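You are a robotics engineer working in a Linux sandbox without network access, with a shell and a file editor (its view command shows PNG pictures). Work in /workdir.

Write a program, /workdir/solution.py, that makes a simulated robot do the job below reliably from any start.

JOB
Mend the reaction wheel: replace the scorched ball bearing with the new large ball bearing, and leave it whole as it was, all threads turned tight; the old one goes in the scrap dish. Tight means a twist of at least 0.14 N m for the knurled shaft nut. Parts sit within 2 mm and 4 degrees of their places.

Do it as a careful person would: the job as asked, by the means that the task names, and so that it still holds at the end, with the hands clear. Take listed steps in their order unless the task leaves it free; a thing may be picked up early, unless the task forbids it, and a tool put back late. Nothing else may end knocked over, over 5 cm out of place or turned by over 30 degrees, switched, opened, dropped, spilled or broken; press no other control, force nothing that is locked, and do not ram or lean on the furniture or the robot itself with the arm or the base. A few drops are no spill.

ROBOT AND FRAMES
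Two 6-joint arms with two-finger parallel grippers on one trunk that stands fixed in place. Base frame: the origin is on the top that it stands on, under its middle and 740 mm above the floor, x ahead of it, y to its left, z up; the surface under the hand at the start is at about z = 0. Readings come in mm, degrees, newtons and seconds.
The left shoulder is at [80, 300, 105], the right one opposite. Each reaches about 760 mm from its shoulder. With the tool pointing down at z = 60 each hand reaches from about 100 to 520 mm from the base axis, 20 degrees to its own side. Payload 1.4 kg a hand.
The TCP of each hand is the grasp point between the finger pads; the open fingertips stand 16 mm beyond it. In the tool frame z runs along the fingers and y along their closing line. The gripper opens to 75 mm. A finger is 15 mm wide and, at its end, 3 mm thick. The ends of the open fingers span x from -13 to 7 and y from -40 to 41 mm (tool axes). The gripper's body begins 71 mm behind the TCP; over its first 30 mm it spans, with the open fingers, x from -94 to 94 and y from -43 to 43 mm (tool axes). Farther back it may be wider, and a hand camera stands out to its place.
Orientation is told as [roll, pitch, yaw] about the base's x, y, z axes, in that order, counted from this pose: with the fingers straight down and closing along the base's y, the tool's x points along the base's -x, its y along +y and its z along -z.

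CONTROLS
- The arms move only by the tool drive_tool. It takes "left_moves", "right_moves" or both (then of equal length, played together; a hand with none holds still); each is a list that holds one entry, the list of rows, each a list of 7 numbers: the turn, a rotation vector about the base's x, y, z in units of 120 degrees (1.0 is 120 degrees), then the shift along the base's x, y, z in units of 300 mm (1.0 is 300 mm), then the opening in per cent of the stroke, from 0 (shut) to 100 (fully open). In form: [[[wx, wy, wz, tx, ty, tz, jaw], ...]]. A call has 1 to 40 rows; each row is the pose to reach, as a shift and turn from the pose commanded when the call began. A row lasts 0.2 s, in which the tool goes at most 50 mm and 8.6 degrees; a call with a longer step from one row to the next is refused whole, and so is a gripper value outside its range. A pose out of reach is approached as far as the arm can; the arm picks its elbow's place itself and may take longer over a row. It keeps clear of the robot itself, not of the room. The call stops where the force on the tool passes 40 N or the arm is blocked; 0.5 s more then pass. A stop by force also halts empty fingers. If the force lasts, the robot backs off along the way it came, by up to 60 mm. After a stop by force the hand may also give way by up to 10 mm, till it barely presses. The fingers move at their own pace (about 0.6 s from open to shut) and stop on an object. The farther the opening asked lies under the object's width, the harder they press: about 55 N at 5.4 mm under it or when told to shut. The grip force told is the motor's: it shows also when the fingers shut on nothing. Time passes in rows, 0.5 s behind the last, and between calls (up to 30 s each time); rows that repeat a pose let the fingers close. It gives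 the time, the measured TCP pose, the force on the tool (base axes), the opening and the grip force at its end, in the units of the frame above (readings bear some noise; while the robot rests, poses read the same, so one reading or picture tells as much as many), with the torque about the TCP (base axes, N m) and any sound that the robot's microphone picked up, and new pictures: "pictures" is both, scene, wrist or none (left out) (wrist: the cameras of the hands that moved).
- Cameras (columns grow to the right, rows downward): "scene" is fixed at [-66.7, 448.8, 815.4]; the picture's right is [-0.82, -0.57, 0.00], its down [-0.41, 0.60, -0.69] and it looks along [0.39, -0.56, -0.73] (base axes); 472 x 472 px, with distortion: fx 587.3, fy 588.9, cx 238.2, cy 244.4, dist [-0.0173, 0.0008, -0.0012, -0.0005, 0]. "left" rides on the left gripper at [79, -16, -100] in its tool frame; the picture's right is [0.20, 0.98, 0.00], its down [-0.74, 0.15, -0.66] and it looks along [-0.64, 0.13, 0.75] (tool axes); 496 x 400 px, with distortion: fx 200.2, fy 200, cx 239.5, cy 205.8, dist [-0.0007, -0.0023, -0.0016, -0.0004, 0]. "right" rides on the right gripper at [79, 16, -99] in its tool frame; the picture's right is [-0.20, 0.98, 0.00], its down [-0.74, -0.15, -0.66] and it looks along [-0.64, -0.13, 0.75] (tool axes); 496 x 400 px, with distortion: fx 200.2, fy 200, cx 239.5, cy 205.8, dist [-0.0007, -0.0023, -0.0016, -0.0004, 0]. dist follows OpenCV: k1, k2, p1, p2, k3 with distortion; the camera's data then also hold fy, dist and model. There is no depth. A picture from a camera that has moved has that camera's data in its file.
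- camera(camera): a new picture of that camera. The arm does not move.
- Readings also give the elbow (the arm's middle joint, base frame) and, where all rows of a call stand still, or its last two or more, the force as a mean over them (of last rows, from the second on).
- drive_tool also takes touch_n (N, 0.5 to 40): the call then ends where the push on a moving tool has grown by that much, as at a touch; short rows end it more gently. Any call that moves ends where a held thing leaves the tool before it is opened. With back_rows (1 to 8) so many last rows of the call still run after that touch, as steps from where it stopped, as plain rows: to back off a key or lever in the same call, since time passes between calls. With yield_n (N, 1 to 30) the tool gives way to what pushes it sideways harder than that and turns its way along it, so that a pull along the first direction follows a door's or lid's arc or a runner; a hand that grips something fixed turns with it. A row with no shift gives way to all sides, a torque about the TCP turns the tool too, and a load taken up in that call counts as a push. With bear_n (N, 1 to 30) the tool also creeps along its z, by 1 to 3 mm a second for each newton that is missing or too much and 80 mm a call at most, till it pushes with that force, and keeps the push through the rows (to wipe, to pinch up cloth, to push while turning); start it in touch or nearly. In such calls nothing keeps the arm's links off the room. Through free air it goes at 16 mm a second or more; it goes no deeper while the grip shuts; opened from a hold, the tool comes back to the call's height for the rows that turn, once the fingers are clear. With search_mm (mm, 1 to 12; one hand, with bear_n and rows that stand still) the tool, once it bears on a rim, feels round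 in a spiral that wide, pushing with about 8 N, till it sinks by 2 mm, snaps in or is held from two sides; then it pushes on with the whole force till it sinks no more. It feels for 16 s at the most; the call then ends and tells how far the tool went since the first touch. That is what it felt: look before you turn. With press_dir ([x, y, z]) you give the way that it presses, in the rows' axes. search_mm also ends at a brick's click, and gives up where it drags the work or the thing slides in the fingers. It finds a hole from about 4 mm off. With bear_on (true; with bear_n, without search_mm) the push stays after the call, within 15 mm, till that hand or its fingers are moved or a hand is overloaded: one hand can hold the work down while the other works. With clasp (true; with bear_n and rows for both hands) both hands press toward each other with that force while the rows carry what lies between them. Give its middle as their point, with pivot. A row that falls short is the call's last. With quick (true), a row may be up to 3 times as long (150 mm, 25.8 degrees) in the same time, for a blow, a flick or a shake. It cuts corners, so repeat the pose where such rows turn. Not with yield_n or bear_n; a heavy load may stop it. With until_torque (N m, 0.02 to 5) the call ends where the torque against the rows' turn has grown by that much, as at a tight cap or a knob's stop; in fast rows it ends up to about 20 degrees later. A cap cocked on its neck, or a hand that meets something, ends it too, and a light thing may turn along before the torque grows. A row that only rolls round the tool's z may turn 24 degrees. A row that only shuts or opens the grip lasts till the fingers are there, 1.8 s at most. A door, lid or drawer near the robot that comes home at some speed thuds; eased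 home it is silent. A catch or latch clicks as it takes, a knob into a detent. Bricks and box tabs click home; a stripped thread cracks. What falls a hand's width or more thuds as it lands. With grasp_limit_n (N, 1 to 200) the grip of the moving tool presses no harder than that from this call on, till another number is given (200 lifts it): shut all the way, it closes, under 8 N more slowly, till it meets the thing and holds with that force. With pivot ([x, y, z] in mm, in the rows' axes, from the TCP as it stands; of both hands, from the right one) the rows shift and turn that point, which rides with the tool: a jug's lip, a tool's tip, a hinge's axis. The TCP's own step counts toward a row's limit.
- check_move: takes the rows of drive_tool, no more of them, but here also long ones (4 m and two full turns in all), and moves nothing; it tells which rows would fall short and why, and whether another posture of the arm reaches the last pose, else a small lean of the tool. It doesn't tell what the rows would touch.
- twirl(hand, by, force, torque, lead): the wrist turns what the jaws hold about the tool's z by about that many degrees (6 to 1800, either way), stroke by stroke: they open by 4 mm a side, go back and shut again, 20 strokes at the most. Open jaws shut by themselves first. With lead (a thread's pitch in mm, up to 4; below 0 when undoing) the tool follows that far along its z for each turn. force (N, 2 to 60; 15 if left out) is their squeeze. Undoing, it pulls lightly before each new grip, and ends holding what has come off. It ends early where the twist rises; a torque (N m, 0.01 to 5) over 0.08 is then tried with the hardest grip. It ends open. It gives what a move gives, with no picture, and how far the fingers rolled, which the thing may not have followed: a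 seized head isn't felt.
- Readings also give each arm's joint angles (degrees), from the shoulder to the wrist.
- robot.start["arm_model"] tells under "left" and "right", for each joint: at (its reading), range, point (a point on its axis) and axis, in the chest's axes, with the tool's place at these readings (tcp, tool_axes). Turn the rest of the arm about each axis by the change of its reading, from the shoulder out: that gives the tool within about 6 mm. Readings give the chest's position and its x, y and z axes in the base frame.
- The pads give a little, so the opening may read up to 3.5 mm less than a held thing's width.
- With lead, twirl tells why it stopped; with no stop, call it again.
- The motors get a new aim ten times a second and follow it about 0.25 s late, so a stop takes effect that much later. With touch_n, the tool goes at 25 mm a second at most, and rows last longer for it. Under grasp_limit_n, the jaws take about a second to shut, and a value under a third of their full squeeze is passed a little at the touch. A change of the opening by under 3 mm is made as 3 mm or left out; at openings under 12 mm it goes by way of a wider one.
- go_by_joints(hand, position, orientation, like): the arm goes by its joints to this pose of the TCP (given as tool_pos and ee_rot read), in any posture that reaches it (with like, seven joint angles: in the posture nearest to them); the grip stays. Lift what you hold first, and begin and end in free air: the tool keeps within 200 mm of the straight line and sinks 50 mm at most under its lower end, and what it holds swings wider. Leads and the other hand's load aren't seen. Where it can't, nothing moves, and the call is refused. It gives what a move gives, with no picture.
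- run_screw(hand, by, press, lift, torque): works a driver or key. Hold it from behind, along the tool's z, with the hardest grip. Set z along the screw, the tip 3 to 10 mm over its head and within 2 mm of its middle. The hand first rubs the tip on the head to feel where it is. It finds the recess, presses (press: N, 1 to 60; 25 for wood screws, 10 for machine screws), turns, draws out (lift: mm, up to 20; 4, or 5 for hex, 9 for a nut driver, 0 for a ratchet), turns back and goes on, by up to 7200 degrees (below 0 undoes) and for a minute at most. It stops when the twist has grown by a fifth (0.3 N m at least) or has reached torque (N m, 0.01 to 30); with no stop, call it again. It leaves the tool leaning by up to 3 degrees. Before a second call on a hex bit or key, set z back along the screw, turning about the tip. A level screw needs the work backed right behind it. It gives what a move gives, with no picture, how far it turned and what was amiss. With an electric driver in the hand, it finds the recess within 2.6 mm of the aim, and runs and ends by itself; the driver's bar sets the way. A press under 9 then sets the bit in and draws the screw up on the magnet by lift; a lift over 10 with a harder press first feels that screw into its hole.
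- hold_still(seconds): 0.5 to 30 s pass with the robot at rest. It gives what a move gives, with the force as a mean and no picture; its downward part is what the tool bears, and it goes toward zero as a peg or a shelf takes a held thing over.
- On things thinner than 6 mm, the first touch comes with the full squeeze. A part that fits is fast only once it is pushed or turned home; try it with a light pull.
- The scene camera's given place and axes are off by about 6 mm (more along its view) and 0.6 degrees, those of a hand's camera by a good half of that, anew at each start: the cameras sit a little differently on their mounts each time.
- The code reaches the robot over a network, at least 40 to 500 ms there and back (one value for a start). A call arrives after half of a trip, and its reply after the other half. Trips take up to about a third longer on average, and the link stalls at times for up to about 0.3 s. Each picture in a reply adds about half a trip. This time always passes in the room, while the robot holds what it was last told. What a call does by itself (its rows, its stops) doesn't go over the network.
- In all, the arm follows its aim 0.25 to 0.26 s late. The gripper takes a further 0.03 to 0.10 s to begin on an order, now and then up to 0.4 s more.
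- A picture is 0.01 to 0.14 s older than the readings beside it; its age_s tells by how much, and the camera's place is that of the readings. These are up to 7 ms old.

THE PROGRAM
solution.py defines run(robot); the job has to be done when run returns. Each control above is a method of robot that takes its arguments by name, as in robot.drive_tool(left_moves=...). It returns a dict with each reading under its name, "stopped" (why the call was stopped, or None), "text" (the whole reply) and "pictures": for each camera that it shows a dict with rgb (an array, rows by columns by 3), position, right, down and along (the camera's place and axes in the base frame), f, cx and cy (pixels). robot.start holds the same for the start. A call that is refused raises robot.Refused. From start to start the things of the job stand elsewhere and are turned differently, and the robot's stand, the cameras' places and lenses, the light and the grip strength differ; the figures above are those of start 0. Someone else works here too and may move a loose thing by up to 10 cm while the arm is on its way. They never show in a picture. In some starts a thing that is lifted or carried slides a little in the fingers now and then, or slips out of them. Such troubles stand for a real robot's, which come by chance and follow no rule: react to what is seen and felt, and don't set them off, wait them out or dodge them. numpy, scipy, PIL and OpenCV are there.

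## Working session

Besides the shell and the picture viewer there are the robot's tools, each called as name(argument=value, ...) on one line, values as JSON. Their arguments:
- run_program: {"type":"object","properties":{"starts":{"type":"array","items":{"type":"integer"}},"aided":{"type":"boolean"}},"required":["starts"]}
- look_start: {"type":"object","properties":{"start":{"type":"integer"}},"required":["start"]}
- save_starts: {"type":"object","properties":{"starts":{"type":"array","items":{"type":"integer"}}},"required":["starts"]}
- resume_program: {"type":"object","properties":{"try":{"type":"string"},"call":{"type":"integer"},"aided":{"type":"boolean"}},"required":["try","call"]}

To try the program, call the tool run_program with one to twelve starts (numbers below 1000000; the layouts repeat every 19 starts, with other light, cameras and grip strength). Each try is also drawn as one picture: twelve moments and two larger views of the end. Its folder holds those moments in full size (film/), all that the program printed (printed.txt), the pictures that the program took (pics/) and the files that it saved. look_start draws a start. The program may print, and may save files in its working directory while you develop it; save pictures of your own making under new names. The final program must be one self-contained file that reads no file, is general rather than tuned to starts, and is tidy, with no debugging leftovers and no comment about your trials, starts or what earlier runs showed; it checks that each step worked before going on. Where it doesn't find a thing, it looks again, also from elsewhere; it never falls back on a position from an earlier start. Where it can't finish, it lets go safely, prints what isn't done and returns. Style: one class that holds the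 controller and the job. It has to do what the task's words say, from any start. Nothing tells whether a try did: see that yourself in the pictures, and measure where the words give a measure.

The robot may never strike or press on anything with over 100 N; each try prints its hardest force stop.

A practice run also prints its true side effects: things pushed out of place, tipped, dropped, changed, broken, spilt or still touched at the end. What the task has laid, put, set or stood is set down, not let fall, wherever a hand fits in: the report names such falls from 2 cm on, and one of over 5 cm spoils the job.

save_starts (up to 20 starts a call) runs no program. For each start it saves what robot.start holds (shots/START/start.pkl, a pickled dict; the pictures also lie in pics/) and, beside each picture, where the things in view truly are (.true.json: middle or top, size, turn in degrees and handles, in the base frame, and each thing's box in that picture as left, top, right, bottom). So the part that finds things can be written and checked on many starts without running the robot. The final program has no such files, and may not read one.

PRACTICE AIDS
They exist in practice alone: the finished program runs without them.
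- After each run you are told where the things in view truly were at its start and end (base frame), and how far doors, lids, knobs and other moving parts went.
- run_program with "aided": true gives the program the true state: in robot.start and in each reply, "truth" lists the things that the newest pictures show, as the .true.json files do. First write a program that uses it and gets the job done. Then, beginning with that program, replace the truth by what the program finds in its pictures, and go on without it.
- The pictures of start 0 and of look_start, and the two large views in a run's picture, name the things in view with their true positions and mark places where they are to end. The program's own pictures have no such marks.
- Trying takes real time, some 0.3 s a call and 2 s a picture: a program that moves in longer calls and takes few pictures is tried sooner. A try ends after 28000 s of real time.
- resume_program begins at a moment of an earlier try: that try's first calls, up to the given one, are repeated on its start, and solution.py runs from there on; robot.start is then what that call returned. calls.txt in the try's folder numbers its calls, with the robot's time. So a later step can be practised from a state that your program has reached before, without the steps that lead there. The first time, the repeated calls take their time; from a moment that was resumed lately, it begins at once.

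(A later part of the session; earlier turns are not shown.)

run_program(starts=[114,115,116,117,118,119,120,121,122,123,124,130], aided=true)

```text
start 114: the program ran to its end; ended at 575 s after 262 calls; force stops 0; side effects: none; picture: runs/050_start114/film.png
truly, at the start (base frame, mm): large ball bearing middle [182.0, -40.0, 5.0], turned 69.0 degrees; wheel cover middle [270.0, 80.0, 61.0], turned -90.0 degrees; scrap dish inside top [320.0, -210.0, 4.0], turned -90.0 degrees; scrap dish middle [320.0, -210.0, 11.0], turned -90.0 degrees; leaflet middle [584.0, -38.0, 133.0], turned -91.0 degrees
truly, at the end (base frame, mm): wheel cover middle [270.0, 80.0, 61.0], turned -89.0 degrees; scorched ball bearing middle [325.0, -219.0, 9.0], turned -109.0 degrees; scrap dish inside top [320.0, -210.0, 4.0], turned -90.0 degrees; scrap dish middle [320.0, -210.0, 11.0], turned -90.0 degrees; metal wrist band middle [197.0, -720.0, 30.0], turned -90.0 degrees; leaflet middle [584.0, -38.0, 133.0], turned -91.0 degrees; wrist band tester test button middle [347.0, -835.0, 83.0], slid to -0.0 (shut 0.0, open 5.0); metal wrist band middle [197.0, -862.0, 30.0], turned -60.0 degrees
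truly, parts that move: wrist band tester test button slides from 0 (shut) to 5 (open) mm: -0 at the start, -0 to -0 on the way, -0 at the end
## drop nut at [2 -131 67] call 60
Trying again, as the nut slipped out of the fingers.
## inspect nut 65-71 at [3 -128] est [5 -116 8] tilt 1 true [5 -115 7] tilt 0
## drop nut at [0 1 80] call 154
Trying again, as the nut does not go on the shaft.
The wheel is mended.
   TRUTH large bal [0 0] z26 tilt0 | wheel cov [0 0] z18 tilt0 | scrap dis [50 -290] z0 tilt0 | flywheel [0 0] z27 tilt0 | small bal [0 0] z54 tilt0 | knurled s [0 0] z65 tilt0 | scorched  [55 -299] z4 tilt0

start 115: the program ran to its end; ended at 532 s after 230 calls; force stops 0; side effects: none; picture: runs/050_start115/film.png
truly, at the start (base frame, mm): large ball bearing middle [108.0, -43.0, 5.0], turned 98.0 degrees; wheel cover middle [170.0, 80.0, 61.0], turned -90.0 degrees; scrap dish inside top [220.0, -210.0, 4.0], turned -90.0 degrees; scrap dish middle [220.0, -210.0, 11.0], turned -90.0 degrees; leaflet middle [474.0, -15.0, 133.0], turned -78.0 degrees
truly, at the end (base frame, mm): wheel cover middle [170.0, 80.0, 61.0], turned -90.0 degrees; scorched ball bearing middle [234.0, -194.0, 9.0], turned -99.0 degrees; scrap dish inside top [222.0, -209.0, 4.0], turned -90.0 degrees; scrap dish middle [222.0, -209.0, 11.0], turned -90.0 degrees; leaflet middle [474.0, -15.0, 133.0], turned -78.0 degrees; metal wrist band middle [97.0, -720.0, 30.0], turned -90.0 degrees
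truly, parts that move: wrist band tester test button slides from 0 (shut) to 5 (open) mm: -0 at the start, -0 to -0 on the way, -0 at the end
## drop nut at [31 -140 71] call 58
Trying again, as the nut slipped out of the fingers.
## inspect nut 63-69 at [31 -141] est [29 -130 12] tilt 1 true [32 -128 7] tilt 0
## drop nut at [33 -119 93] call 148
Trying again, as the nut slipped out of the fingers.
## inspect nut 153-159 at [32 -117] est [33 -130 8] tilt 0 true [34 -129 7] tilt 0
The wheel is mended.
   TRUTH large bal [0 0] z26 tilt0 | wheel cov [0 0] z18 tilt0 | scrap dis [52 -289] z0 tilt0 | flywheel [0 0] z27 tilt0 | small bal [0 0] z54 tilt0 | knurled s [0 0] z65 tilt0 | scorched  [64 -274] z4 tilt0

start 116: the program ran to its end; ended at 1575 s after 932 calls; force stops 0; side effects: none; picture: runs/050_start116/film.png
truly, at the start (base frame, mm): large ball bearing middle [137.0, -141.0, 5.0], turned -111.0 degrees; wheel cover middle [220.0, 30.0, 61.0], turned -90.0 degrees; scrap dish inside top [270.0, -260.0, 4.0], turned -90.0 degrees; scrap dish middle [270.0, -260.0, 11.0], turned -90.0 degrees; leaflet middle [510.0, -56.0, 133.0], turned -74.0 degrees
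truly, at the end (base frame, mm): large ball bearing middle [137.0, -141.0, 5.0], turned -111.0 degrees; flywheel middle [220.0, 30.0, 41.0], turned -90.0 degrees; small ball bearing middle [220.0, 30.0, 59.0], turned -90.0 degrees; knurled shaft nut middle [497.0, -413.0, 14.0], turned -55.0 degrees; wheel cover middle [276.0, 200.0, 43.0], turned -58.0 degrees; scrap dish inside top [270.0, -260.0, 4.0], turned -90.0 degrees; scrap dish middle [270.0, -260.0, 11.0], turned -90.0 degrees; metal wrist band middle [147.0, -770.0, 30.0], turned -90.0 degrees
truly, parts that move: wrist band tester test button slides from 0 (shut) to 5 (open) mm: -0 at the start, -0 to -0 on the way, -0 at the end
1] call 55
Trying again, as the nut slipped out of the fingers.
## inspect nut 60-66 at [1 -2] est - true [277 -443 14] tilt 90
Trying again, as the nut was not found.
## inspect nut 144-150 at [25 -10] est - true [277 -443 14] tilt 90
## inspect nut 158-164 at [-85 -171] est - true [277 -443 14] tilt 90
## inspect nut 170-176 at [152 27] est - true [277 -443 14] tilt 90
The other hand could not help, as the nut was not found.
## inspect nut 217-224 at [2 -2] est - true [277 -443 14] tilt 90
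Trying again, as the nut was not found.
## inspect nut 302-308 at [24 -10] est - true [277 -443 14] tilt 90
## inspect nut 316-322 at [-85 -171] est - true [277 -443 14] tilt 90
## inspect nut 328-334 at [154 22] est - true [277 -443 14] tilt 90
The other hand could not help, as the nut was not found.
## inspect nut 375-382 at [2 -2] est - true [277 -443 14] tilt 90
## inspect nut 410-416 at [143 69] est - true [277 -443 14] tilt 90
Trying again, as the nut was not found.
## inspect nut 466-472 at [24 -10] est - true [277 -443 14] tilt 90
## inspect nut 480-486 at [-85 -171] est - true [277 -443 14] tilt 90
The other hand could not help, as the nut was not found.
## inspect nut 533-540 at [2 -2] est - true [277 -443 14] tilt 90
Trying again, as the nut was not found.
## inspect nut 618-624 at [24 -9] est - true [277 -443 14] tilt 90
## inspect nut 632-638 at [-85 -171] est - true [277 -443 14] tilt 90
## inspect nut 644-650 at [158 10] est - true [277 -443 14] tilt 90
The other hand could not help, as the nut was not found.
## inspect nut 691-698 at [2 -2] est - true [277 -443 14] tilt 90
## inspect nut 712-718 at [150 94] est - true [277 -443 14] tilt 90
Trying again, as the nut was not found.
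## inspect nut 782-788 at [25 -10] est - true [277 -443 14] tilt 90
## inspect nut 790-790 at [-121 261] est - true [277 -443 14] tilt 90
## inspect nut 796-802 at [-84 -171] est - true [277 -443 14] tilt 90
The other hand could not help, as the nut was not found.
## inspect nut 849-856 at [2 -2] est - true [277 -443 14] tilt 90
## inspect nut 884-890 at [144 69] est - true [277 -443 14] tilt 90
Stopped, as the nut was not found. Not done: take the nut off, take the flywheel off, scrap the old bearing, fit the new bearing, fit the flywheel, fit the small bearing, tighten the nut, fit the cove
   TRUTH large bal [-83 -171] z0 tilt0 | wheel cov [56 170] z0 tilt0 | scrap dis [50 -290] z0 tilt0 | flywheel [0 0] z27 tilt0 | small bal [0 0] z54 tilt0 | knurled s [277 -443] z-5 tilt90

start 117: the program ran to its end; ended at 477 s after 238 calls; force stops 0; side effects: none; picture: runs/050_start117/film.png
truly, at the start (base frame, mm): large ball bearing middle [280.0, -59.0, 5.0], turned 163.0 degrees; wheel cover middle [270.0, 80.0, 61.0], turned -90.0 degrees; scrap dish inside top [320.0, -210.0, 4.0], turned -90.0 degrees; scrap dish middle [320.0, -210.0, 11.0], turned -90.0 degrees; leaflet middle [489.0, -29.0, 133.0], turned -88.0 degrees
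truly, at the end (base frame, mm): wheel cover middle [270.0, 80.0, 61.0], turned -90.0 degrees; scorched ball bearing middle [321.0, -213.0, 9.0], turned -109.0 degrees; scrap dish inside top [320.0, -210.0, 4.0], turned -90.0 degrees; scrap dish middle [320.0, -210.0, 11.0], turned -90.0 degrees; leaflet middle [489.0, -29.0, 133.0], turned -88.0 degrees; metal wrist band middle [197.0, -720.0, 30.0], turned -90.0 degrees; wrist band tester test button middle [347.0, -835.0, 83.0], slid to -0.0 (shut 0.0, open 5.0); metal wrist band middle [197.0, -862.0, 30.0], turned -60.0 degrees
truly, parts that move: wrist band tester test button slides from 0 (shut) to 5 (open) mm: -0 at the start, -0 to -0 on the way, -0 at the end
## drop nut at [1 -0 88] call 57
Trying again, as the nut slipped out of the fingers.
## drop nut at [-1 -1 88] call 69
Trying again, as the nut slipped out of the fingers.
## drop nut at [1 1 89] call 81
Trying again, as the nut slipped out of the fingers.
The wheel is mended.
   TRUTH large bal [0 0] z26 tilt0 | wheel cov [0 0] z18 tilt0 | scrap dis [50 -290] z0 tilt0 | flywheel [0 0] z27 tilt0 | small bal [0 0] z54 tilt0 | knurled s [0 0] z65 tilt0 | scorched  [51 -293] z4 tilt0

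start 118: the program ran to its end; ended at 1680 s after 956 calls; force stops 0; side effects: rw large on the floor; picture: runs/050_start118/film.png
truly, at the start (base frame, mm): large ball bearing middle [53.0, 124.0, 5.0], turned -17.0 degrees; wheel cover middle [270.0, 180.0, 61.0], turned -90.0 degrees; scrap dish inside top [320.0, -110.0, 4.0], turned -90.0 degrees; leaflet middle [539.0, 178.0, 133.0], turned -94.0 degrees; scrap dish middle [320.0, -110.0, 11.0], turned -90.0 degrees
truly, at the end (base frame, mm): 
truly, parts that move: wrist band tester test button slides from 0 (shut) to 5 (open) mm: -0 at the start, -0 to -0 on the way, -0 at the end
## drop nut at [-0 1 88] call 54
Trying again, as the nut slipped out of the fingers.
## inspect nut 59-65 at [-1 -0] est - true [-69 123 7] tilt 178
## inspect nut 69-75 at [-72 121] est [-70 124 7] tilt 179 true [-69 123 7] tilt 178
## drop new bearing at [2 -3 88] call 117
Trying again, as the new bearing slipped out of the fingers.
## inspect new bearing 122-128 at [2 -3] est - true [-1873 -118 -724] tilt 90
Trying again, as the new bearing was not found.
## inspect new bearing 204-210 at [6 -6] est - true [-1873 -118 -724] tilt 90
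## inspect new bearing 256-262 at [-341 -664] est - true [-1873 -118 -724] tilt 90
The other hand could not help, as the new bearing was not found.
## inspect new bearing 277-283 at [2 -3] est - true [-1873 -118 -724] tilt 90
Trying again, as the new bearing was not found.
## inspect new bearing 359-365 at [7 -9] est - true [-1873 -118 -724] tilt 90
## inspect new bearing 371-380 at [-263 -126] est - true [-1873 -118 -724] tilt 90
The other hand could not help, as the new bearing was not found.
## inspect new bearing 435-441 at [2 -3] est - true [-1873 -118 -724] tilt 90
Trying again, as the new bearing was not found.
## inspect new bearing 517-523 at [5 -5] est - true [-1873 -118 -724] tilt 90
The other hand could not help, as the new bearing was not found.
## inspect new bearing 584-590 at [2 -4] est - true [-1873 -118 -724] tilt 90
Trying again, as the new bearing was not found.
## inspect new bearing 666-672 at [5 -6] est - true [-1873 -118 -724] tilt 90
The other hand could not help, as the new bearing was not found.
## inspect new bearing 733-739 at [2 -4] est - true [-1873 -118 -724] tilt 90
Trying again, as the new bearing was not found.
## inspect new bearing 815-821 at [6 -5] est - true [-1873 -118 -724] tilt 90
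The other hand could not help, as the new bearing was not found.
## inspect new bearing 882-888 at [2 -4] est - true [-1873 -118 -724] tilt 90
Stopped, as the new bearing was not found. Not done: fit the new bearing, fit the flywheel, fit the small bearing, tighten the nut, fit the cover, see that the old bearing is still in the dish.
   TRUTH large bal [-1873 -118] z-746 tilt90 | wheel cov [37 171] z0 tilt0 | scrap dis [50 -290] z0 tilt0 | flywheel [-59 -157] z0 tilt0 | small bal [-59 -157] z27 tilt0 | knurled s [-69 123] z0 tilt178 | scorched  [51 -291] z4 tilt0

start 119: the program ran to its end; ended at 547 s after 258 calls; force stops 1, the hardest at 52 N; side effects: rw scrap was pushed out of place; picture: runs/050_start119/film.png
truly, at the start (base frame, mm): large ball bearing middle [99.0, -89.0, 5.0], turned 141.0 degrees; wheel cover middle [270.0, 80.0, 61.0], turned -90.0 degrees; scrap dish inside top [320.0, -210.0, 4.0], turned -90.0 degrees; scrap dish middle [320.0, -210.0, 11.0], turned -90.0 degrees; leaflet middle [539.0, 74.0, 133.0], turned -80.0 degrees
truly, at the end (base frame, mm): flywheel middle [270.0, 80.0, 41.0], turned -90.0 degrees; knurled shaft nut middle [206.0, -27.0, 7.0], turned 46.0 degrees; wheel cover middle [297.0, 249.0, 43.0], turned -56.0 degrees; scorched ball bearing middle [248.0, -53.0, 9.0], turned -94.0 degrees; scrap dish inside top [270.0, -78.0, 4.0], turned -55.0 degrees; scrap dish middle [270.0, -78.0, 11.0], turned -55.0 degrees; metal wrist band middle [197.0, -720.0, 30.0], turned -90.0 degrees; leaflet middle [539.0, 74.0, 133.0], turned -80.0 degrees; wrist band tester test button middle [347.0, -835.0, 83.0], slid to -0.0 (shut 0.0, open 5.0); metal wrist band middle [197.0, -862.0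, 30.0], turned -60.0 degrees
truly, parts that move: wrist band tester test button slides from 0 (shut) to 5 (open) mm: -0 at the start, -0 to -0 on the way, -0 at the end
## drop nut at [1 0 84] call 148
Trying again, as the nut slipped out of the fingers.
## inspect nut 153-159 at [0 1] est - true [1 -223 14] tilt 90
## inspect nut 165-171 at [4 -224] est [2 -225 18] tilt 90 true [1 -223 14] tilt 90
## hold nut yaw -73 lean 25
Trying again, as the nut could not be gripped.
## inspect nut 182-188 at [5 -214] est [-5 -219 17] tilt 90 true [-6 -216 14] tilt 90
## hold nut yaw -66 lean 15
## drop nut at [-80 -126 63] call 199
Trying again, as the nut slipped out of the fingers.
## inspect nut 204-210 at [-78 -128] est [-63 -99 8] tilt 1 true [-63 -97 7] tilt 0
Trying again, as the nut could not be gripped.
Trying again, as a move was cut short: stopped in row 1 (left hand): the force on the tool passed its limit at 52 N (the readings are from after the stop); the commanded pose is now the measured one.
## inspect nut 222-228 at [-62 -99] est [-70 -97 8] tilt 0 true [-70 -95 7] tilt 0
Trying again, as the nut could not be gripped.
## inspect nut 239-245 at [-69 -96] est [-70 -97 8] tilt 1 true [-70 -95 7] tilt 0
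## drop nut at [-58 -93 90] call 254
Stopped, as the nut slipped out of the fingers. Not done: tighten the nut, fit the cover, see that the old bearing is still in the dish.
   TRUTH large bal [0 0] z26 tilt0 | wheel cov [27 169] z0 tilt0 | scrap dis [0 -158] z0 tilt0 | flywheel [0 0] z27 tilt0 | small bal [0 0] z54 tilt0 | knurled s [-64 -107] z0 tilt0 | scorched  [-22 -133] z4 tilt0

start 120: the program ran to its end; ended at 522 s after 252 calls; force stops 0; side effects: none; picture: runs/050_start120/film.png
truly, at the start (base frame, mm): large ball bearing middle [121.0, -24.0, 5.0], turned 176.0 degrees; wheel cover middle [270.0, 80.0, 61.0], turned -90.0 degrees; scrap dish inside top [320.0, -210.0, 4.0], turned -90.0 degrees; scrap dish middle [320.0, -210.0, 11.0], turned -90.0 degrees; leaflet middle [506.0, -50.0, 133.0], turned -92.0 degrees
truly, at the end (base frame, mm): wheel cover middle [270.0, 80.0, 61.0], turned -85.0 degrees; scorched ball bearing middle [320.0, -210.0, 9.0], turned -106.0 degrees; scrap dish inside top [320.0, -210.0, 4.0], turned -90.0 degrees; scrap dish middle [320.0, -210.0, 11.0], turned -90.0 degrees; leaflet middle [506.0, -50.0, 133.0], turned -92.0 degrees; metal wrist band middle [197.0, -720.0, 30.0], turned -90.0 degrees; wrist band tester test button middle [347.0, -835.0, 83.0], slid to -0.0 (shut 0.0, open 5.0); metal wrist band middle [197.0, -862.0, 30.0], turned -60.0 degrees
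truly, parts that move: wrist band tester test button slides from 0 (shut) to 5 (open) mm: -0 at the start, -0 to -0 on the way, -0 at the end
## drop nut at [-7 -130 14] call 55
Trying again, as the nut slipped out of the fingers.
## inspect nut 60-72 at [-7 -130] est [-81 -194 8] tilt 1 true [-80 -192 7] tilt 0
Trying again, as the flywheel slipped out of the fingers.
## drop nut at [-78 -192 94] call 166
Trying again, as the nut slipped out of the fingers.
## inspect nut 171-177 at [-77 -193] est [-75 -204 8] tilt 1 true [-74 -200 7] tilt 0
## drop nut at [0 -0 71] call 186
The wheel is mended.
   TRUTH large bal [0 0] z26 tilt0 | wheel cov [0 0] z18 tilt0 | scrap dis [50 -290] z0 tilt0 | flywheel [0 0] z27 tilt0 | small bal [0 0] z54 tilt0 | knurled s [0 0] z65 tilt0 | scorched  [50 -290] z4 tilt0

start 121: the program ran to its end; ended at 730 s after 333 calls; force stops 0; side effects: none; picture: runs/050_start121/film.png
truly, at the start (base frame, mm): large ball bearing middle [165.0, -135.0, 5.0], turned 97.0 degrees; wheel cover middle [220.0, 80.0, 61.0], turned -90.0 degrees; scrap dish inside top [270.0, -210.0, 4.0], turned -90.0 degrees; scrap dish middle [270.0, -210.0, 11.0], turned -90.0 degrees; leaflet middle [470.0, -38.0, 133.0], turned -79.0 degrees
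truly, at the end (base frame, mm): wheel cover middle [220.0, 80.0, 61.0], turned -89.0 degrees; scorched ball bearing middle [278.0, -220.0, 9.0], turned -80.0 degrees; scrap dish inside top [270.0, -210.0, 4.0], turned -90.0 degrees; scrap dish middle [270.0, -210.0, 11.0], turned -90.0 degrees; leaflet middle [470.0, -38.0, 133.0], turned -79.0 degrees; metal wrist band middle [147.0, -720.0, 30.0], turned -90.0 degrees; metal wrist band middle [147.0, -862.0, 30.0], turned -60.0 degrees
truly, parts that move: wrist band tester test button slides from 0 (shut) to 5 (open) mm: -0 at the start, -0 to -0 on the way, -0 at the end
## drop old bearing at [35 -184 88] call 88
Trying again, as the old bearing slipped out of the fingers.
## inspect old bearing 93-105 at [37 -184] est [52 -127 5] tilt 2 true [51 -126 5] tilt 180
## drop old bearing at [54 -295 16] call 112
## drop nut at [-0 -32 92] call 168
Trying again, as the nut slipped out of the fingers.
## inspect nut 173-179 at [-1 -32] est - true [23 -211 7] tilt 180
## inspect nut 181-187 at [116 41] est - true [23 -211 7] tilt 180
## inspect nut 193-199 at [25 -217] est [23 -213 8] tilt 179 true [23 -211 7] tilt 180
## hold nut yaw 15 lean 35
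## inspect nut 211-217 at [3 -132] est [-3 -123 7] tilt 179 true [-3 -123 7] tilt 180
## hold nut yaw -90 lean -35
## inspect nut 229-235 at [-93 -148] est [-88 -141 15] tilt 91 true [-88 -139 14] tilt 90
## hold nut yaw -1 lean -5
## inspect nut 249-255 at [-84 -135] est [-90 -123 9] tilt 1 true [-90 -122 7] tilt 0
The wheel is mended.
   TRUTH large bal [0 0] z26 tilt0 | wheel cov [0 0] z18 tilt0 | scrap dis [50 -290] z0 tilt0 | flywheel [0 0] z27 tilt0 | small bal [0 0] z54 tilt0 | knurled s [0 0] z65 tilt0 | scorched  [58 -300] z4 tilt180

start 122: the program ran to its end; ended at 325 s after 134 calls; force stops 0; side effects: none; picture: runs/050_start122/film.png
truly, at the start (base frame, mm): large ball bearing middle [361.0, -66.0, 5.0], turned 98.0 degrees; wheel cover middle [270.0, 80.0, 61.0], turned -90.0 degrees; scrap dish inside top [320.0, -210.0, 4.0], turned -90.0 degrees; scrap dish middle [320.0, -210.0, 11.0], turned -90.0 degrees; leaflet middle [539.0, 156.0, 133.0], turned -91.0 degrees
truly, at the end (base frame, mm): large ball bearing middle [324.0, -67.0, 5.0], turned 92.0 degrees; flywheel middle [295.0, 406.0, 15.0], turned -20.0 degrees; knurled shaft nut middle [269.0, -83.0, 7.0], turned -137.0 degrees; wheel cover middle [384.0, 256.0, 43.0], turned -53.0 degrees; scorched ball bearing middle [319.0, -204.0, 9.0], turned -109.0 degrees; scrap dish inside top [320.0, -210.0, 4.0], turned -90.0 degrees; scrap dish middle [320.0, -210.0, 11.0], turned -90.0 degrees; leaflet middle [539.0, 156.0, 133.0], turned -91.0 degrees; metal wrist band middle [197.0, -720.0, 30.0], turned -90.0 degrees; wrist band tester test button middle [347.0, -835.0, 83.0], slid to -0.0 (shut 0.0, open 5.0); metal wrist band middle [197.0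, -862.0, 30.0], turned -60.0 degrees
truly, parts that move: wrist band tester test button slides from 0 (shut) to 5 (open) mm: -0 at the start, -0 to -0 on the way, -0 at the end
Trying again, as the cover slipped out of the fingers.
## inspect cover 18-30 at [42 173] est [115 176 44] tilt 1 true [114 176 43] tilt 0
## drop nut at [-13 -129 17] call 75
Trying again, as the nut slipped out of the fingers.
## inspect nut 80-86 at [-13 -129] est [-3 -164 7] tilt 179 true [-1 -163 7] tilt 180
## drop old bearing at [3 -22 87] call 109
Trying again, as the old bearing slipped out of the fingers.
## hold new bearing yaw 0 lean 5
Trying again, as the new bearing slipped out of the fingers.
Traceback (most recent call last):
AttributeError: 'NoneType' object has no attribute 'name'
   TRUTH large bal [54 -147] z0 tilt180 | wheel cov [114 176] z0 tilt0 | scrap dis [50 -290] z0 tilt0 | flywheel [25 326] z0 tilt0 | small bal [24 326] z27 tilt0 | knurled s [-1 -163] z0 tilt180 | scorched  [49 -284] z4 tilt0

start 123: the program crashed; ended at 993 s after 449 calls; force stops 0; side effects: rw nut on the floor; picture: runs/050_start123/film.png
truly, at the start (base frame, mm): large ball bearing middle [212.0, -89.0, 5.0], turned -63.0 degrees; wheel cover middle [170.0, 80.0, 61.0], turned -90.0 degrees; scrap dish inside top [220.0, -210.0, 4.0], turned -90.0 degrees; scrap dish middle [220.0, -210.0, 11.0], turned -90.0 degrees; leaflet middle [395.0, -40.0, 133.0], turned -84.0 degrees
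truly, at the end (base frame, mm): large ball bearing middle [212.0, -89.0, 5.0], turned -63.0 degrees; flywheel middle [170.0, 80.0, 41.0], turned -90.0 degrees; small ball bearing middle [170.0, 80.0, 59.0], turned -90.0 degrees; wheel cover middle [294.0, 250.0, 43.0], turned -40.0 degrees; scrap dish inside top [220.0, -210.0, 4.0], turned -90.0 degrees; scrap dish middle [220.0, -210.0, 11.0], turned -90.0 degrees; metal wrist band middle [97.0, -720.0, 30.0], turned -90.0 degrees; metal wrist band middle [97.0, -862.0, 30.0], turned -60.0 degrees
truly, parts that move: wrist band tester test button slides from 0 (shut) to 5 (open) mm: -0 at the start, -0 to -0 on the way, -0 at the end; soldering station power switch turns from 0 (shut) to 38 (open) degrees: -0 at the start, -0 to -0 on the way, -0 at the end
^^^^^^^^^^^^^^^^^^^
  File "/workdir/dev/dbg.py", line 79, in <genexpr>
    print('   TRUTH',' | '.join(f"{n[:9]} {f(np.array(t['centre'][:2])-o['centre'][:2],0)} z{t['foot_top_z'][0]:.0f} tilt{t['tilt']}" for n,t in s.true.items() if n[:4] not in('leaf','whee','meta','wris') or n=='wheel cover'))
                                                                                             ~^^^^^^^^^^^^^^
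KeyError: 'foot_top_z'

During handling of the above exception, another exception occurred:

Traceback (most recent call last):
  File "/workdir/dev/dbg.py", line 96, in run
    try: run2(robot)
         ~~~~^^^^^^^
  File "/workdir/dev/dbg.py", line 110, in run2
    except Exception: traceback.print_exc(file=sys.stdout); m.check('failed')
                                                            ~~~~~~~^^^^^^^^^^
  File "/workdir/dev/dbg.py", line 82, in check
    pickle.dump(d,open(f'ck_{s.n}.pkl','wb')); print(f"== {name}: checkpoint {s.n} t={s.now['clock']:.0f} bias",f(s.bias,2),'lag',f(s.lag,2),'err',f(s.error[:6]),'jig',f(s.error[18:]),{k:f(s.rel(v)[:2],0) for k,v in s.places.items()}); s.truths()
                                                                                                                                                                                                                                            ~~~~~~~~^^
  File "/workdir/dev/dbg.py", line 79, in truths
    print('   TRUTH',' | '.join(f"{n[:9]} {f(np.array(t['centre'][:2])-o['centre'][:2],0)} z{t['foot_top_z'][0]:.0f} tilt{t['tilt']}" for n,t in s.true.items() if n[:4] not in('leaf','whee','meta','wris') or n=='wheel cover'))
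                     ~~~~~~~~~~^^^^^^^^^^^^^^^^^^^^^^^^^^^^^^^^^^^^^^^^^^^^^^^^^^^^^^^^^^^^^^^^^^^^^^^^^^^^^^^^^^^^^^^^^^^^^^^^^^^^^^^^^^^^^^^^^^^^^^^^^^^^^^^^^^^^^^^^^^^^^^^^^^^^^^^^^^^^^^^^^^^^^^^^^^^^^^^^^^^^^^^^^^^^^^^^^^
  File "/workdir/dev/dbg.py", line 79, in <genexpr>
    print('   TRUTH',' | '.join(f"{n[:9]} {f(np.array(t['centre'][:2])-o['centre'][:2],0)} z{t['foot_top_z'][0]:.0f} tilt{t['tilt']}" for n,t in s.true.items() if n[:4] not in('leaf','whee','meta','wris') or n=='wheel cover'))
                                                                                             ~^^^^^^^^^^^^^^
KeyError: 'foot_top_z'

start 124: the program ran to its end; ended at 1109 s after 466 calls; force stops 0; side effects: none; picture: runs/050_start124/film.png
truly, at the start (base frame, mm): large ball bearing middle [194.0, -114.0, 5.0], turned 148.0 degrees; wheel cover middle [270.0, 30.0, 61.0], turned -90.0 degrees; scrap dish inside top [292.0, -178.0, 4.0], turned -87.0 degrees; scrap dish middle [292.0, -178.0, 11.0], turned -87.0 degrees; leaflet middle [556.0, 86.0, 133.0], turned -85.0 degrees
truly, at the end (base frame, mm): wheel cover middle [270.0, 30.0, 61.0], turned -90.0 degrees; scorched ball bearing middle [295.0, -183.0, 9.0], turned -149.0 degrees; scrap dish inside top [292.0, -178.0, 4.0], turned -87.0 degrees; scrap dish middle [292.0, -178.0, 11.0], turned -87.0 degrees; metal wrist band middle [197.0, -770.0, 30.0], turned -90.0 degrees; leaflet middle [556.0, 86.0, 133.0], turned -85.0 degrees
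-30 lean 5
## inspect old bearing 115-121 at [67 -104] est [67 -104 5] tilt 2 true [66 -103 5] tilt 180
## hold old bearing yaw -30 lean 5
## inspect old bearing 123-129 at [67 -104] est [67 -104 6] tilt 2 true [66 -103 5] tilt 180
## hold old bearing yaw -30 lean 5
## inspect old bearing 131-137 at [67 -104] est [67 -104 5] tilt 1 true [66 -103 5] tilt 180
## hold old bearing yaw -30 lean 5
Trying again, as the old bearing was not found from near by.
## inspect old bearing 142-148 at [67 -104] est [67 -104 6] tilt 2 true [66 -103 5] tilt 180
## hold old bearing yaw -30 lean 5
## inspect old bearing 151-157 at [67 -104] est [67 -104 5] tilt 1 true [66 -103 5] tilt 180
## hold old bearing yaw -30 lean 5
## inspect old bearing 159-165 at [67 -104] est [67 -104 5] tilt 1 true [66 -103 5] tilt 180
## hold old bearing yaw -30 lean 5
## inspect old bearing 167-173 at [67 -104] est [67 -104 5] tilt 1 true [66 -103 5] tilt 180
## hold old bearing yaw -30 lean 5
Trying again, as the old bearing was not found from near by.
## inspect old bearing 178-184 at [67 -104] est [67 -104 6] tilt 1 true [66 -103 5] tilt 180
## hold old bearing yaw -30 lean 5
## inspect old bearing 187-193 at [67 -104] est [67 -104 5] tilt 1 true [66 -103 5] tilt 180
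## hold old bearing yaw -30 lean 5
## inspect old bearing 195-201 at [67 -104] est [67 -104 6] tilt 2 true [66 -103 5] tilt 180
## hold old bearing yaw -30 lean 5
## inspect old bearing 203-209 at [67 -104] est [67 -104 5] tilt 2 true [66 -103 5] tilt 180
## hold old bearing yaw -30 lean 5
Trying again, as the old bearing was not found from near by.
## inspect old bearing 214-220 at [67 -104] est [67 -104 6] tilt 1 true [66 -103 5] tilt 180
## hold old bearing yaw -30 lean 5
Trying again, as the new bearing slipped out of the fingers.
## inspect new bearing 243-249 at [-4 -5] est [-8 -33 25] tilt 15 true [-9 -34 25] tilt 15
## hold new bearing yaw -46 lean -15
## drop new bearing at [-6 -29 100] call 255
Trying again, as the new bearing slipped out of the fingers.
## inspect new bearing 260-266 at [-6 -29] est [25 -23 24] tilt 18 true [25 -24 25] tilt 18
## hold new bearing yaw 8 lean -10
Trying again, as the new bearing slipped out of the fingers.
## inspect new bearing 277-283 at [11 -11] est - true [45 -46 22] tilt 142
   TRUTH large bal [0 0] z26 tilt180 | wheel cov [0 0] z18 tilt0 | scrap dis [22 -208] z0 tilt0 | flywheel [0 0] z27 tilt0 | small bal [0 0] z54 tilt0 | knurled s [0 0] z65 tilt0 | scorched  [25 -213] z4 tilt180

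start 130: the program ran to its end; ended at 589 s after 282 calls; force stops 0; side effects: none; picture: runs/050_start130/film.png
truly, at the start (base frame, mm): large ball bearing middle [128.0, 80.0, 5.0], turned 132.0 degrees; wheel cover middle [270.0, 80.0, 61.0], turned -90.0 degrees; scrap dish inside top [291.0, -94.0, 4.0], turned 104.0 degrees; scrap dish middle [291.0, -94.0, 11.0], turned 104.0 degrees; leaflet middle [519.0, -31.0, 133.0], turned -99.0 degrees
truly, at the end (base frame, mm): wheel cover middle [270.0, 80.0, 61.0], turned -90.0 degrees; scorched ball bearing middle [290.0, -92.0, 9.0], turned -105.0 degrees; scrap dish inside top [291.0, -94.0, 4.0], turned 104.0 degrees; scrap dish middle [291.0, -94.0, 11.0], turned 104.0 degrees; leaflet middle [519.0, -31.0, 133.0], turned -99.0 degrees; metal wrist band middle [197.0, -720.0, 30.0], turned -90.0 degrees; wrist band tester test button middle [347.0, -835.0, 83.0], slid to -0.0 (shut 0.0, open 5.0); metal wrist band middle [197.0, -862.0, 30.0], turned -60.0 degrees
truly, parts that move: wrist band tester test button slides from 0 (shut) to 5 (open) mm: -0 at the start, -0 to -0 on the way, -0 at the end
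## drop nut at [-104 -113 17] call 60
Trying again, as the nut slipped out of the fingers.
## inspect nut 65-77 at [-102 -114] est [-132 -159 9] tilt 180 true [-131 -156 7] tilt 180
## hold nut yaw -75 lean -30
## drop nut at [-112 -107 68] call 160
Trying again, as the nut slipped out of the fingers.
## inspect nut 165-171 at [-111 -108] est [-102 -155 16] tilt 89 true [-102 -154 14] tilt 90
## hold nut yaw -3 lean 35
## drop nut at [-101 -122 59] call 179
Trying again, as the nut slipped out of the fingers.
## inspect nut 184-190 at [-99 -124] est [-101 -132 16] tilt 88 true [-101 -131 14] tilt 90
## hold nut yaw -1 lean 35
## inspect nut 202-208 at [-103 -105] est [-99 -118 9] tilt 1 true [-99 -116 7] tilt 0
The wheel is mended.
   TRUTH large bal [0 0] z26 tilt1 | wheel cov [0 0] z18 tilt0 | scrap dis [21 -174] z0 tilt0 | flywheel [0 1] z26 tilt1 | small bal [0 0] z54 tilt0 | knurled s [0 0] z65 tilt0 | scorched  [20 -172] z4 tilt0
```

```bash
cd /workdir; grep -n -A22 "^Traceback" runs/050_start122/log.txt | cut -c1-200 | head -40; grep -n "^Trying\|^## " runs/050_start122/log.txt | cut -c1-160; echo ----; grep -n "^Trying\|^## \|^Stopped\|^The " runs/050_start123/log.txt | cut -c1-160 | head -30
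```

```text
247:Traceback (most recent call last):
248-  File "/workdir/dev/dbg.py", line 107, in run2
249-    if extra is None or not getattr(extra,'only',0): m.work(); m.stage=m.last_stage
250-                                                     ~~~~~~^^
251-  File "solution.py", line 1705, in work
252-    steps[0][1]()
253-    ~~~~~~~~~~~^^
254-  File "/workdir/dev/dbg.py", line 87, in g
255-    s.stage=i; s.check(name); fn()
256-                              ~~^^
257-  File "solution.py", line 1670, in persist
258-    self.recover(name)
259-    ~~~~~~~~~~~~^^^^^^
260-  File "/workdir/dev/dbg.py", line 74, in recover
261-    s.check('recover'); W.recover(s,n); s.check('recovered')
262-                        ~~~~~~~~~^^^^^
263-  File "solution.py", line 1642, in recover
264-    self.set_jaw(min(max(self.width, PARTS[name].width) + 14, 75))
265-    ~~~~~~~~~~~~^^^^^^^^^^^^^^^^^^^^^^^^^^^^^^^^^^^^^^^^^^^^^^^^^^
266-  File "/workdir/dev/dbg.py", line 57, in set_jaw
267-    T=s.tool; r=W.set_jaw(s,w,**k); print(f" {s.n} jaw",w,'->',s.width,s.now[s.hand+'_grip_force'],'moved',f(gap(s.tool,T))); return r
268-                ~~~~~~~~~^^^^^^^^^
269-  File "solution.py", line 442, in set_jaw
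34:Trying again, as the cover slipped out of the fingers.
57:## inspect cover 18-30 at [42 173] est [115 176 44] tilt 1 true [114 176 43] tilt 0
139:## drop nut at [-13 -129 17] call 75
140:Trying again, as the nut slipped out of the fingers.
158:## inspect nut 80-86 at [-13 -129] est [-3 -164 7] tilt 179 true [-1 -163 7] tilt 180
191:## drop old bearing at [3 -22 87] call 109
192:Trying again, as the old bearing slipped out of the fingers.
224:## hold new bearing yaw 0 lean 5
244:Trying again, as the new bearing slipped out of the fingers.
----
114:## drop nut at [-26 -99 88] call 59
115:Trying again, as the nut slipped out of the fingers.
133:## inspect nut 64-70 at [-25 -99] est - true [-4 -29 52] tilt 73
144:## inspect nut 74-80 at [0 -29] est - true [-4 -29 52] tilt 73
153:## inspect nut 82-88 at [108 52] est - true [-4 -29 52] tilt 73
170:## inspect nut 98-104 at [111 19] est - true [-4 -29 52] tilt 73
205:## inspect nut 132-138 at [268 105] est - true [-4 -29 52] tilt 73
226:Trying again, as the nut was not found.
256:## inspect nut 168-174 at [-17 -103] est - true [-4 -29 52] tilt 73
271:## inspect nut 182-188 at [3 -29] est [-3 -30 53] tilt 74 true [-4 -29 52] tilt 73
272:## hold nut yaw 5 lean 35
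289:## drop nut at [-15 -104 58] call 197
292:The other hand could not help, as the nut slipped out of the fingers.
302:## inspect nut 202-209 at [-22 -101] est - true [-467 -851 -733] tilt 0
315:## inspect nut 215-221 at [116 -40] est - true [-467 -851 -733] tilt 0
322:## inspect nut 221-227 at [111 20] est - true [-467 -851 -733] tilt 0
345:## inspect nut 243-249 at [6 -11] est - true [-467 -851 -733] tilt 0
352:## inspect nut 249-255 at [109 59] est - true [-467 -851 -733] tilt 0
381:## inspect nut 277-283 at [267 104] est - true [-467 -851 -733] tilt 0
402:Trying again, as the nut was not found.
432:## inspect nut 313-319 at [-13 -104] est - true [-467 -851 -733] tilt 0
443:## inspect nut 323-329 at [120 -91] est - true [-467 -851 -733] tilt 0
458:## inspect nut 337-343 at [115 -31] est - true [-467 -851 -733] tilt 0
477:The other hand could not help, as the nut was not found.
487:## inspect nut 364-371 at [-22 -101] est - true [-467 -851 -733] tilt 0
500:## inspect nut 377-383 at [108 53] est - true [-467 -851 -733] tilt 0
545:## inspect nut 421-427 at [268 106] est - true [-467 -851 -733] tilt 0
566:Trying again, as the nut was not found.
568:Trying again, as 'foot_top_z'.
570:Trying again, as 'foot_top_z'.
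```

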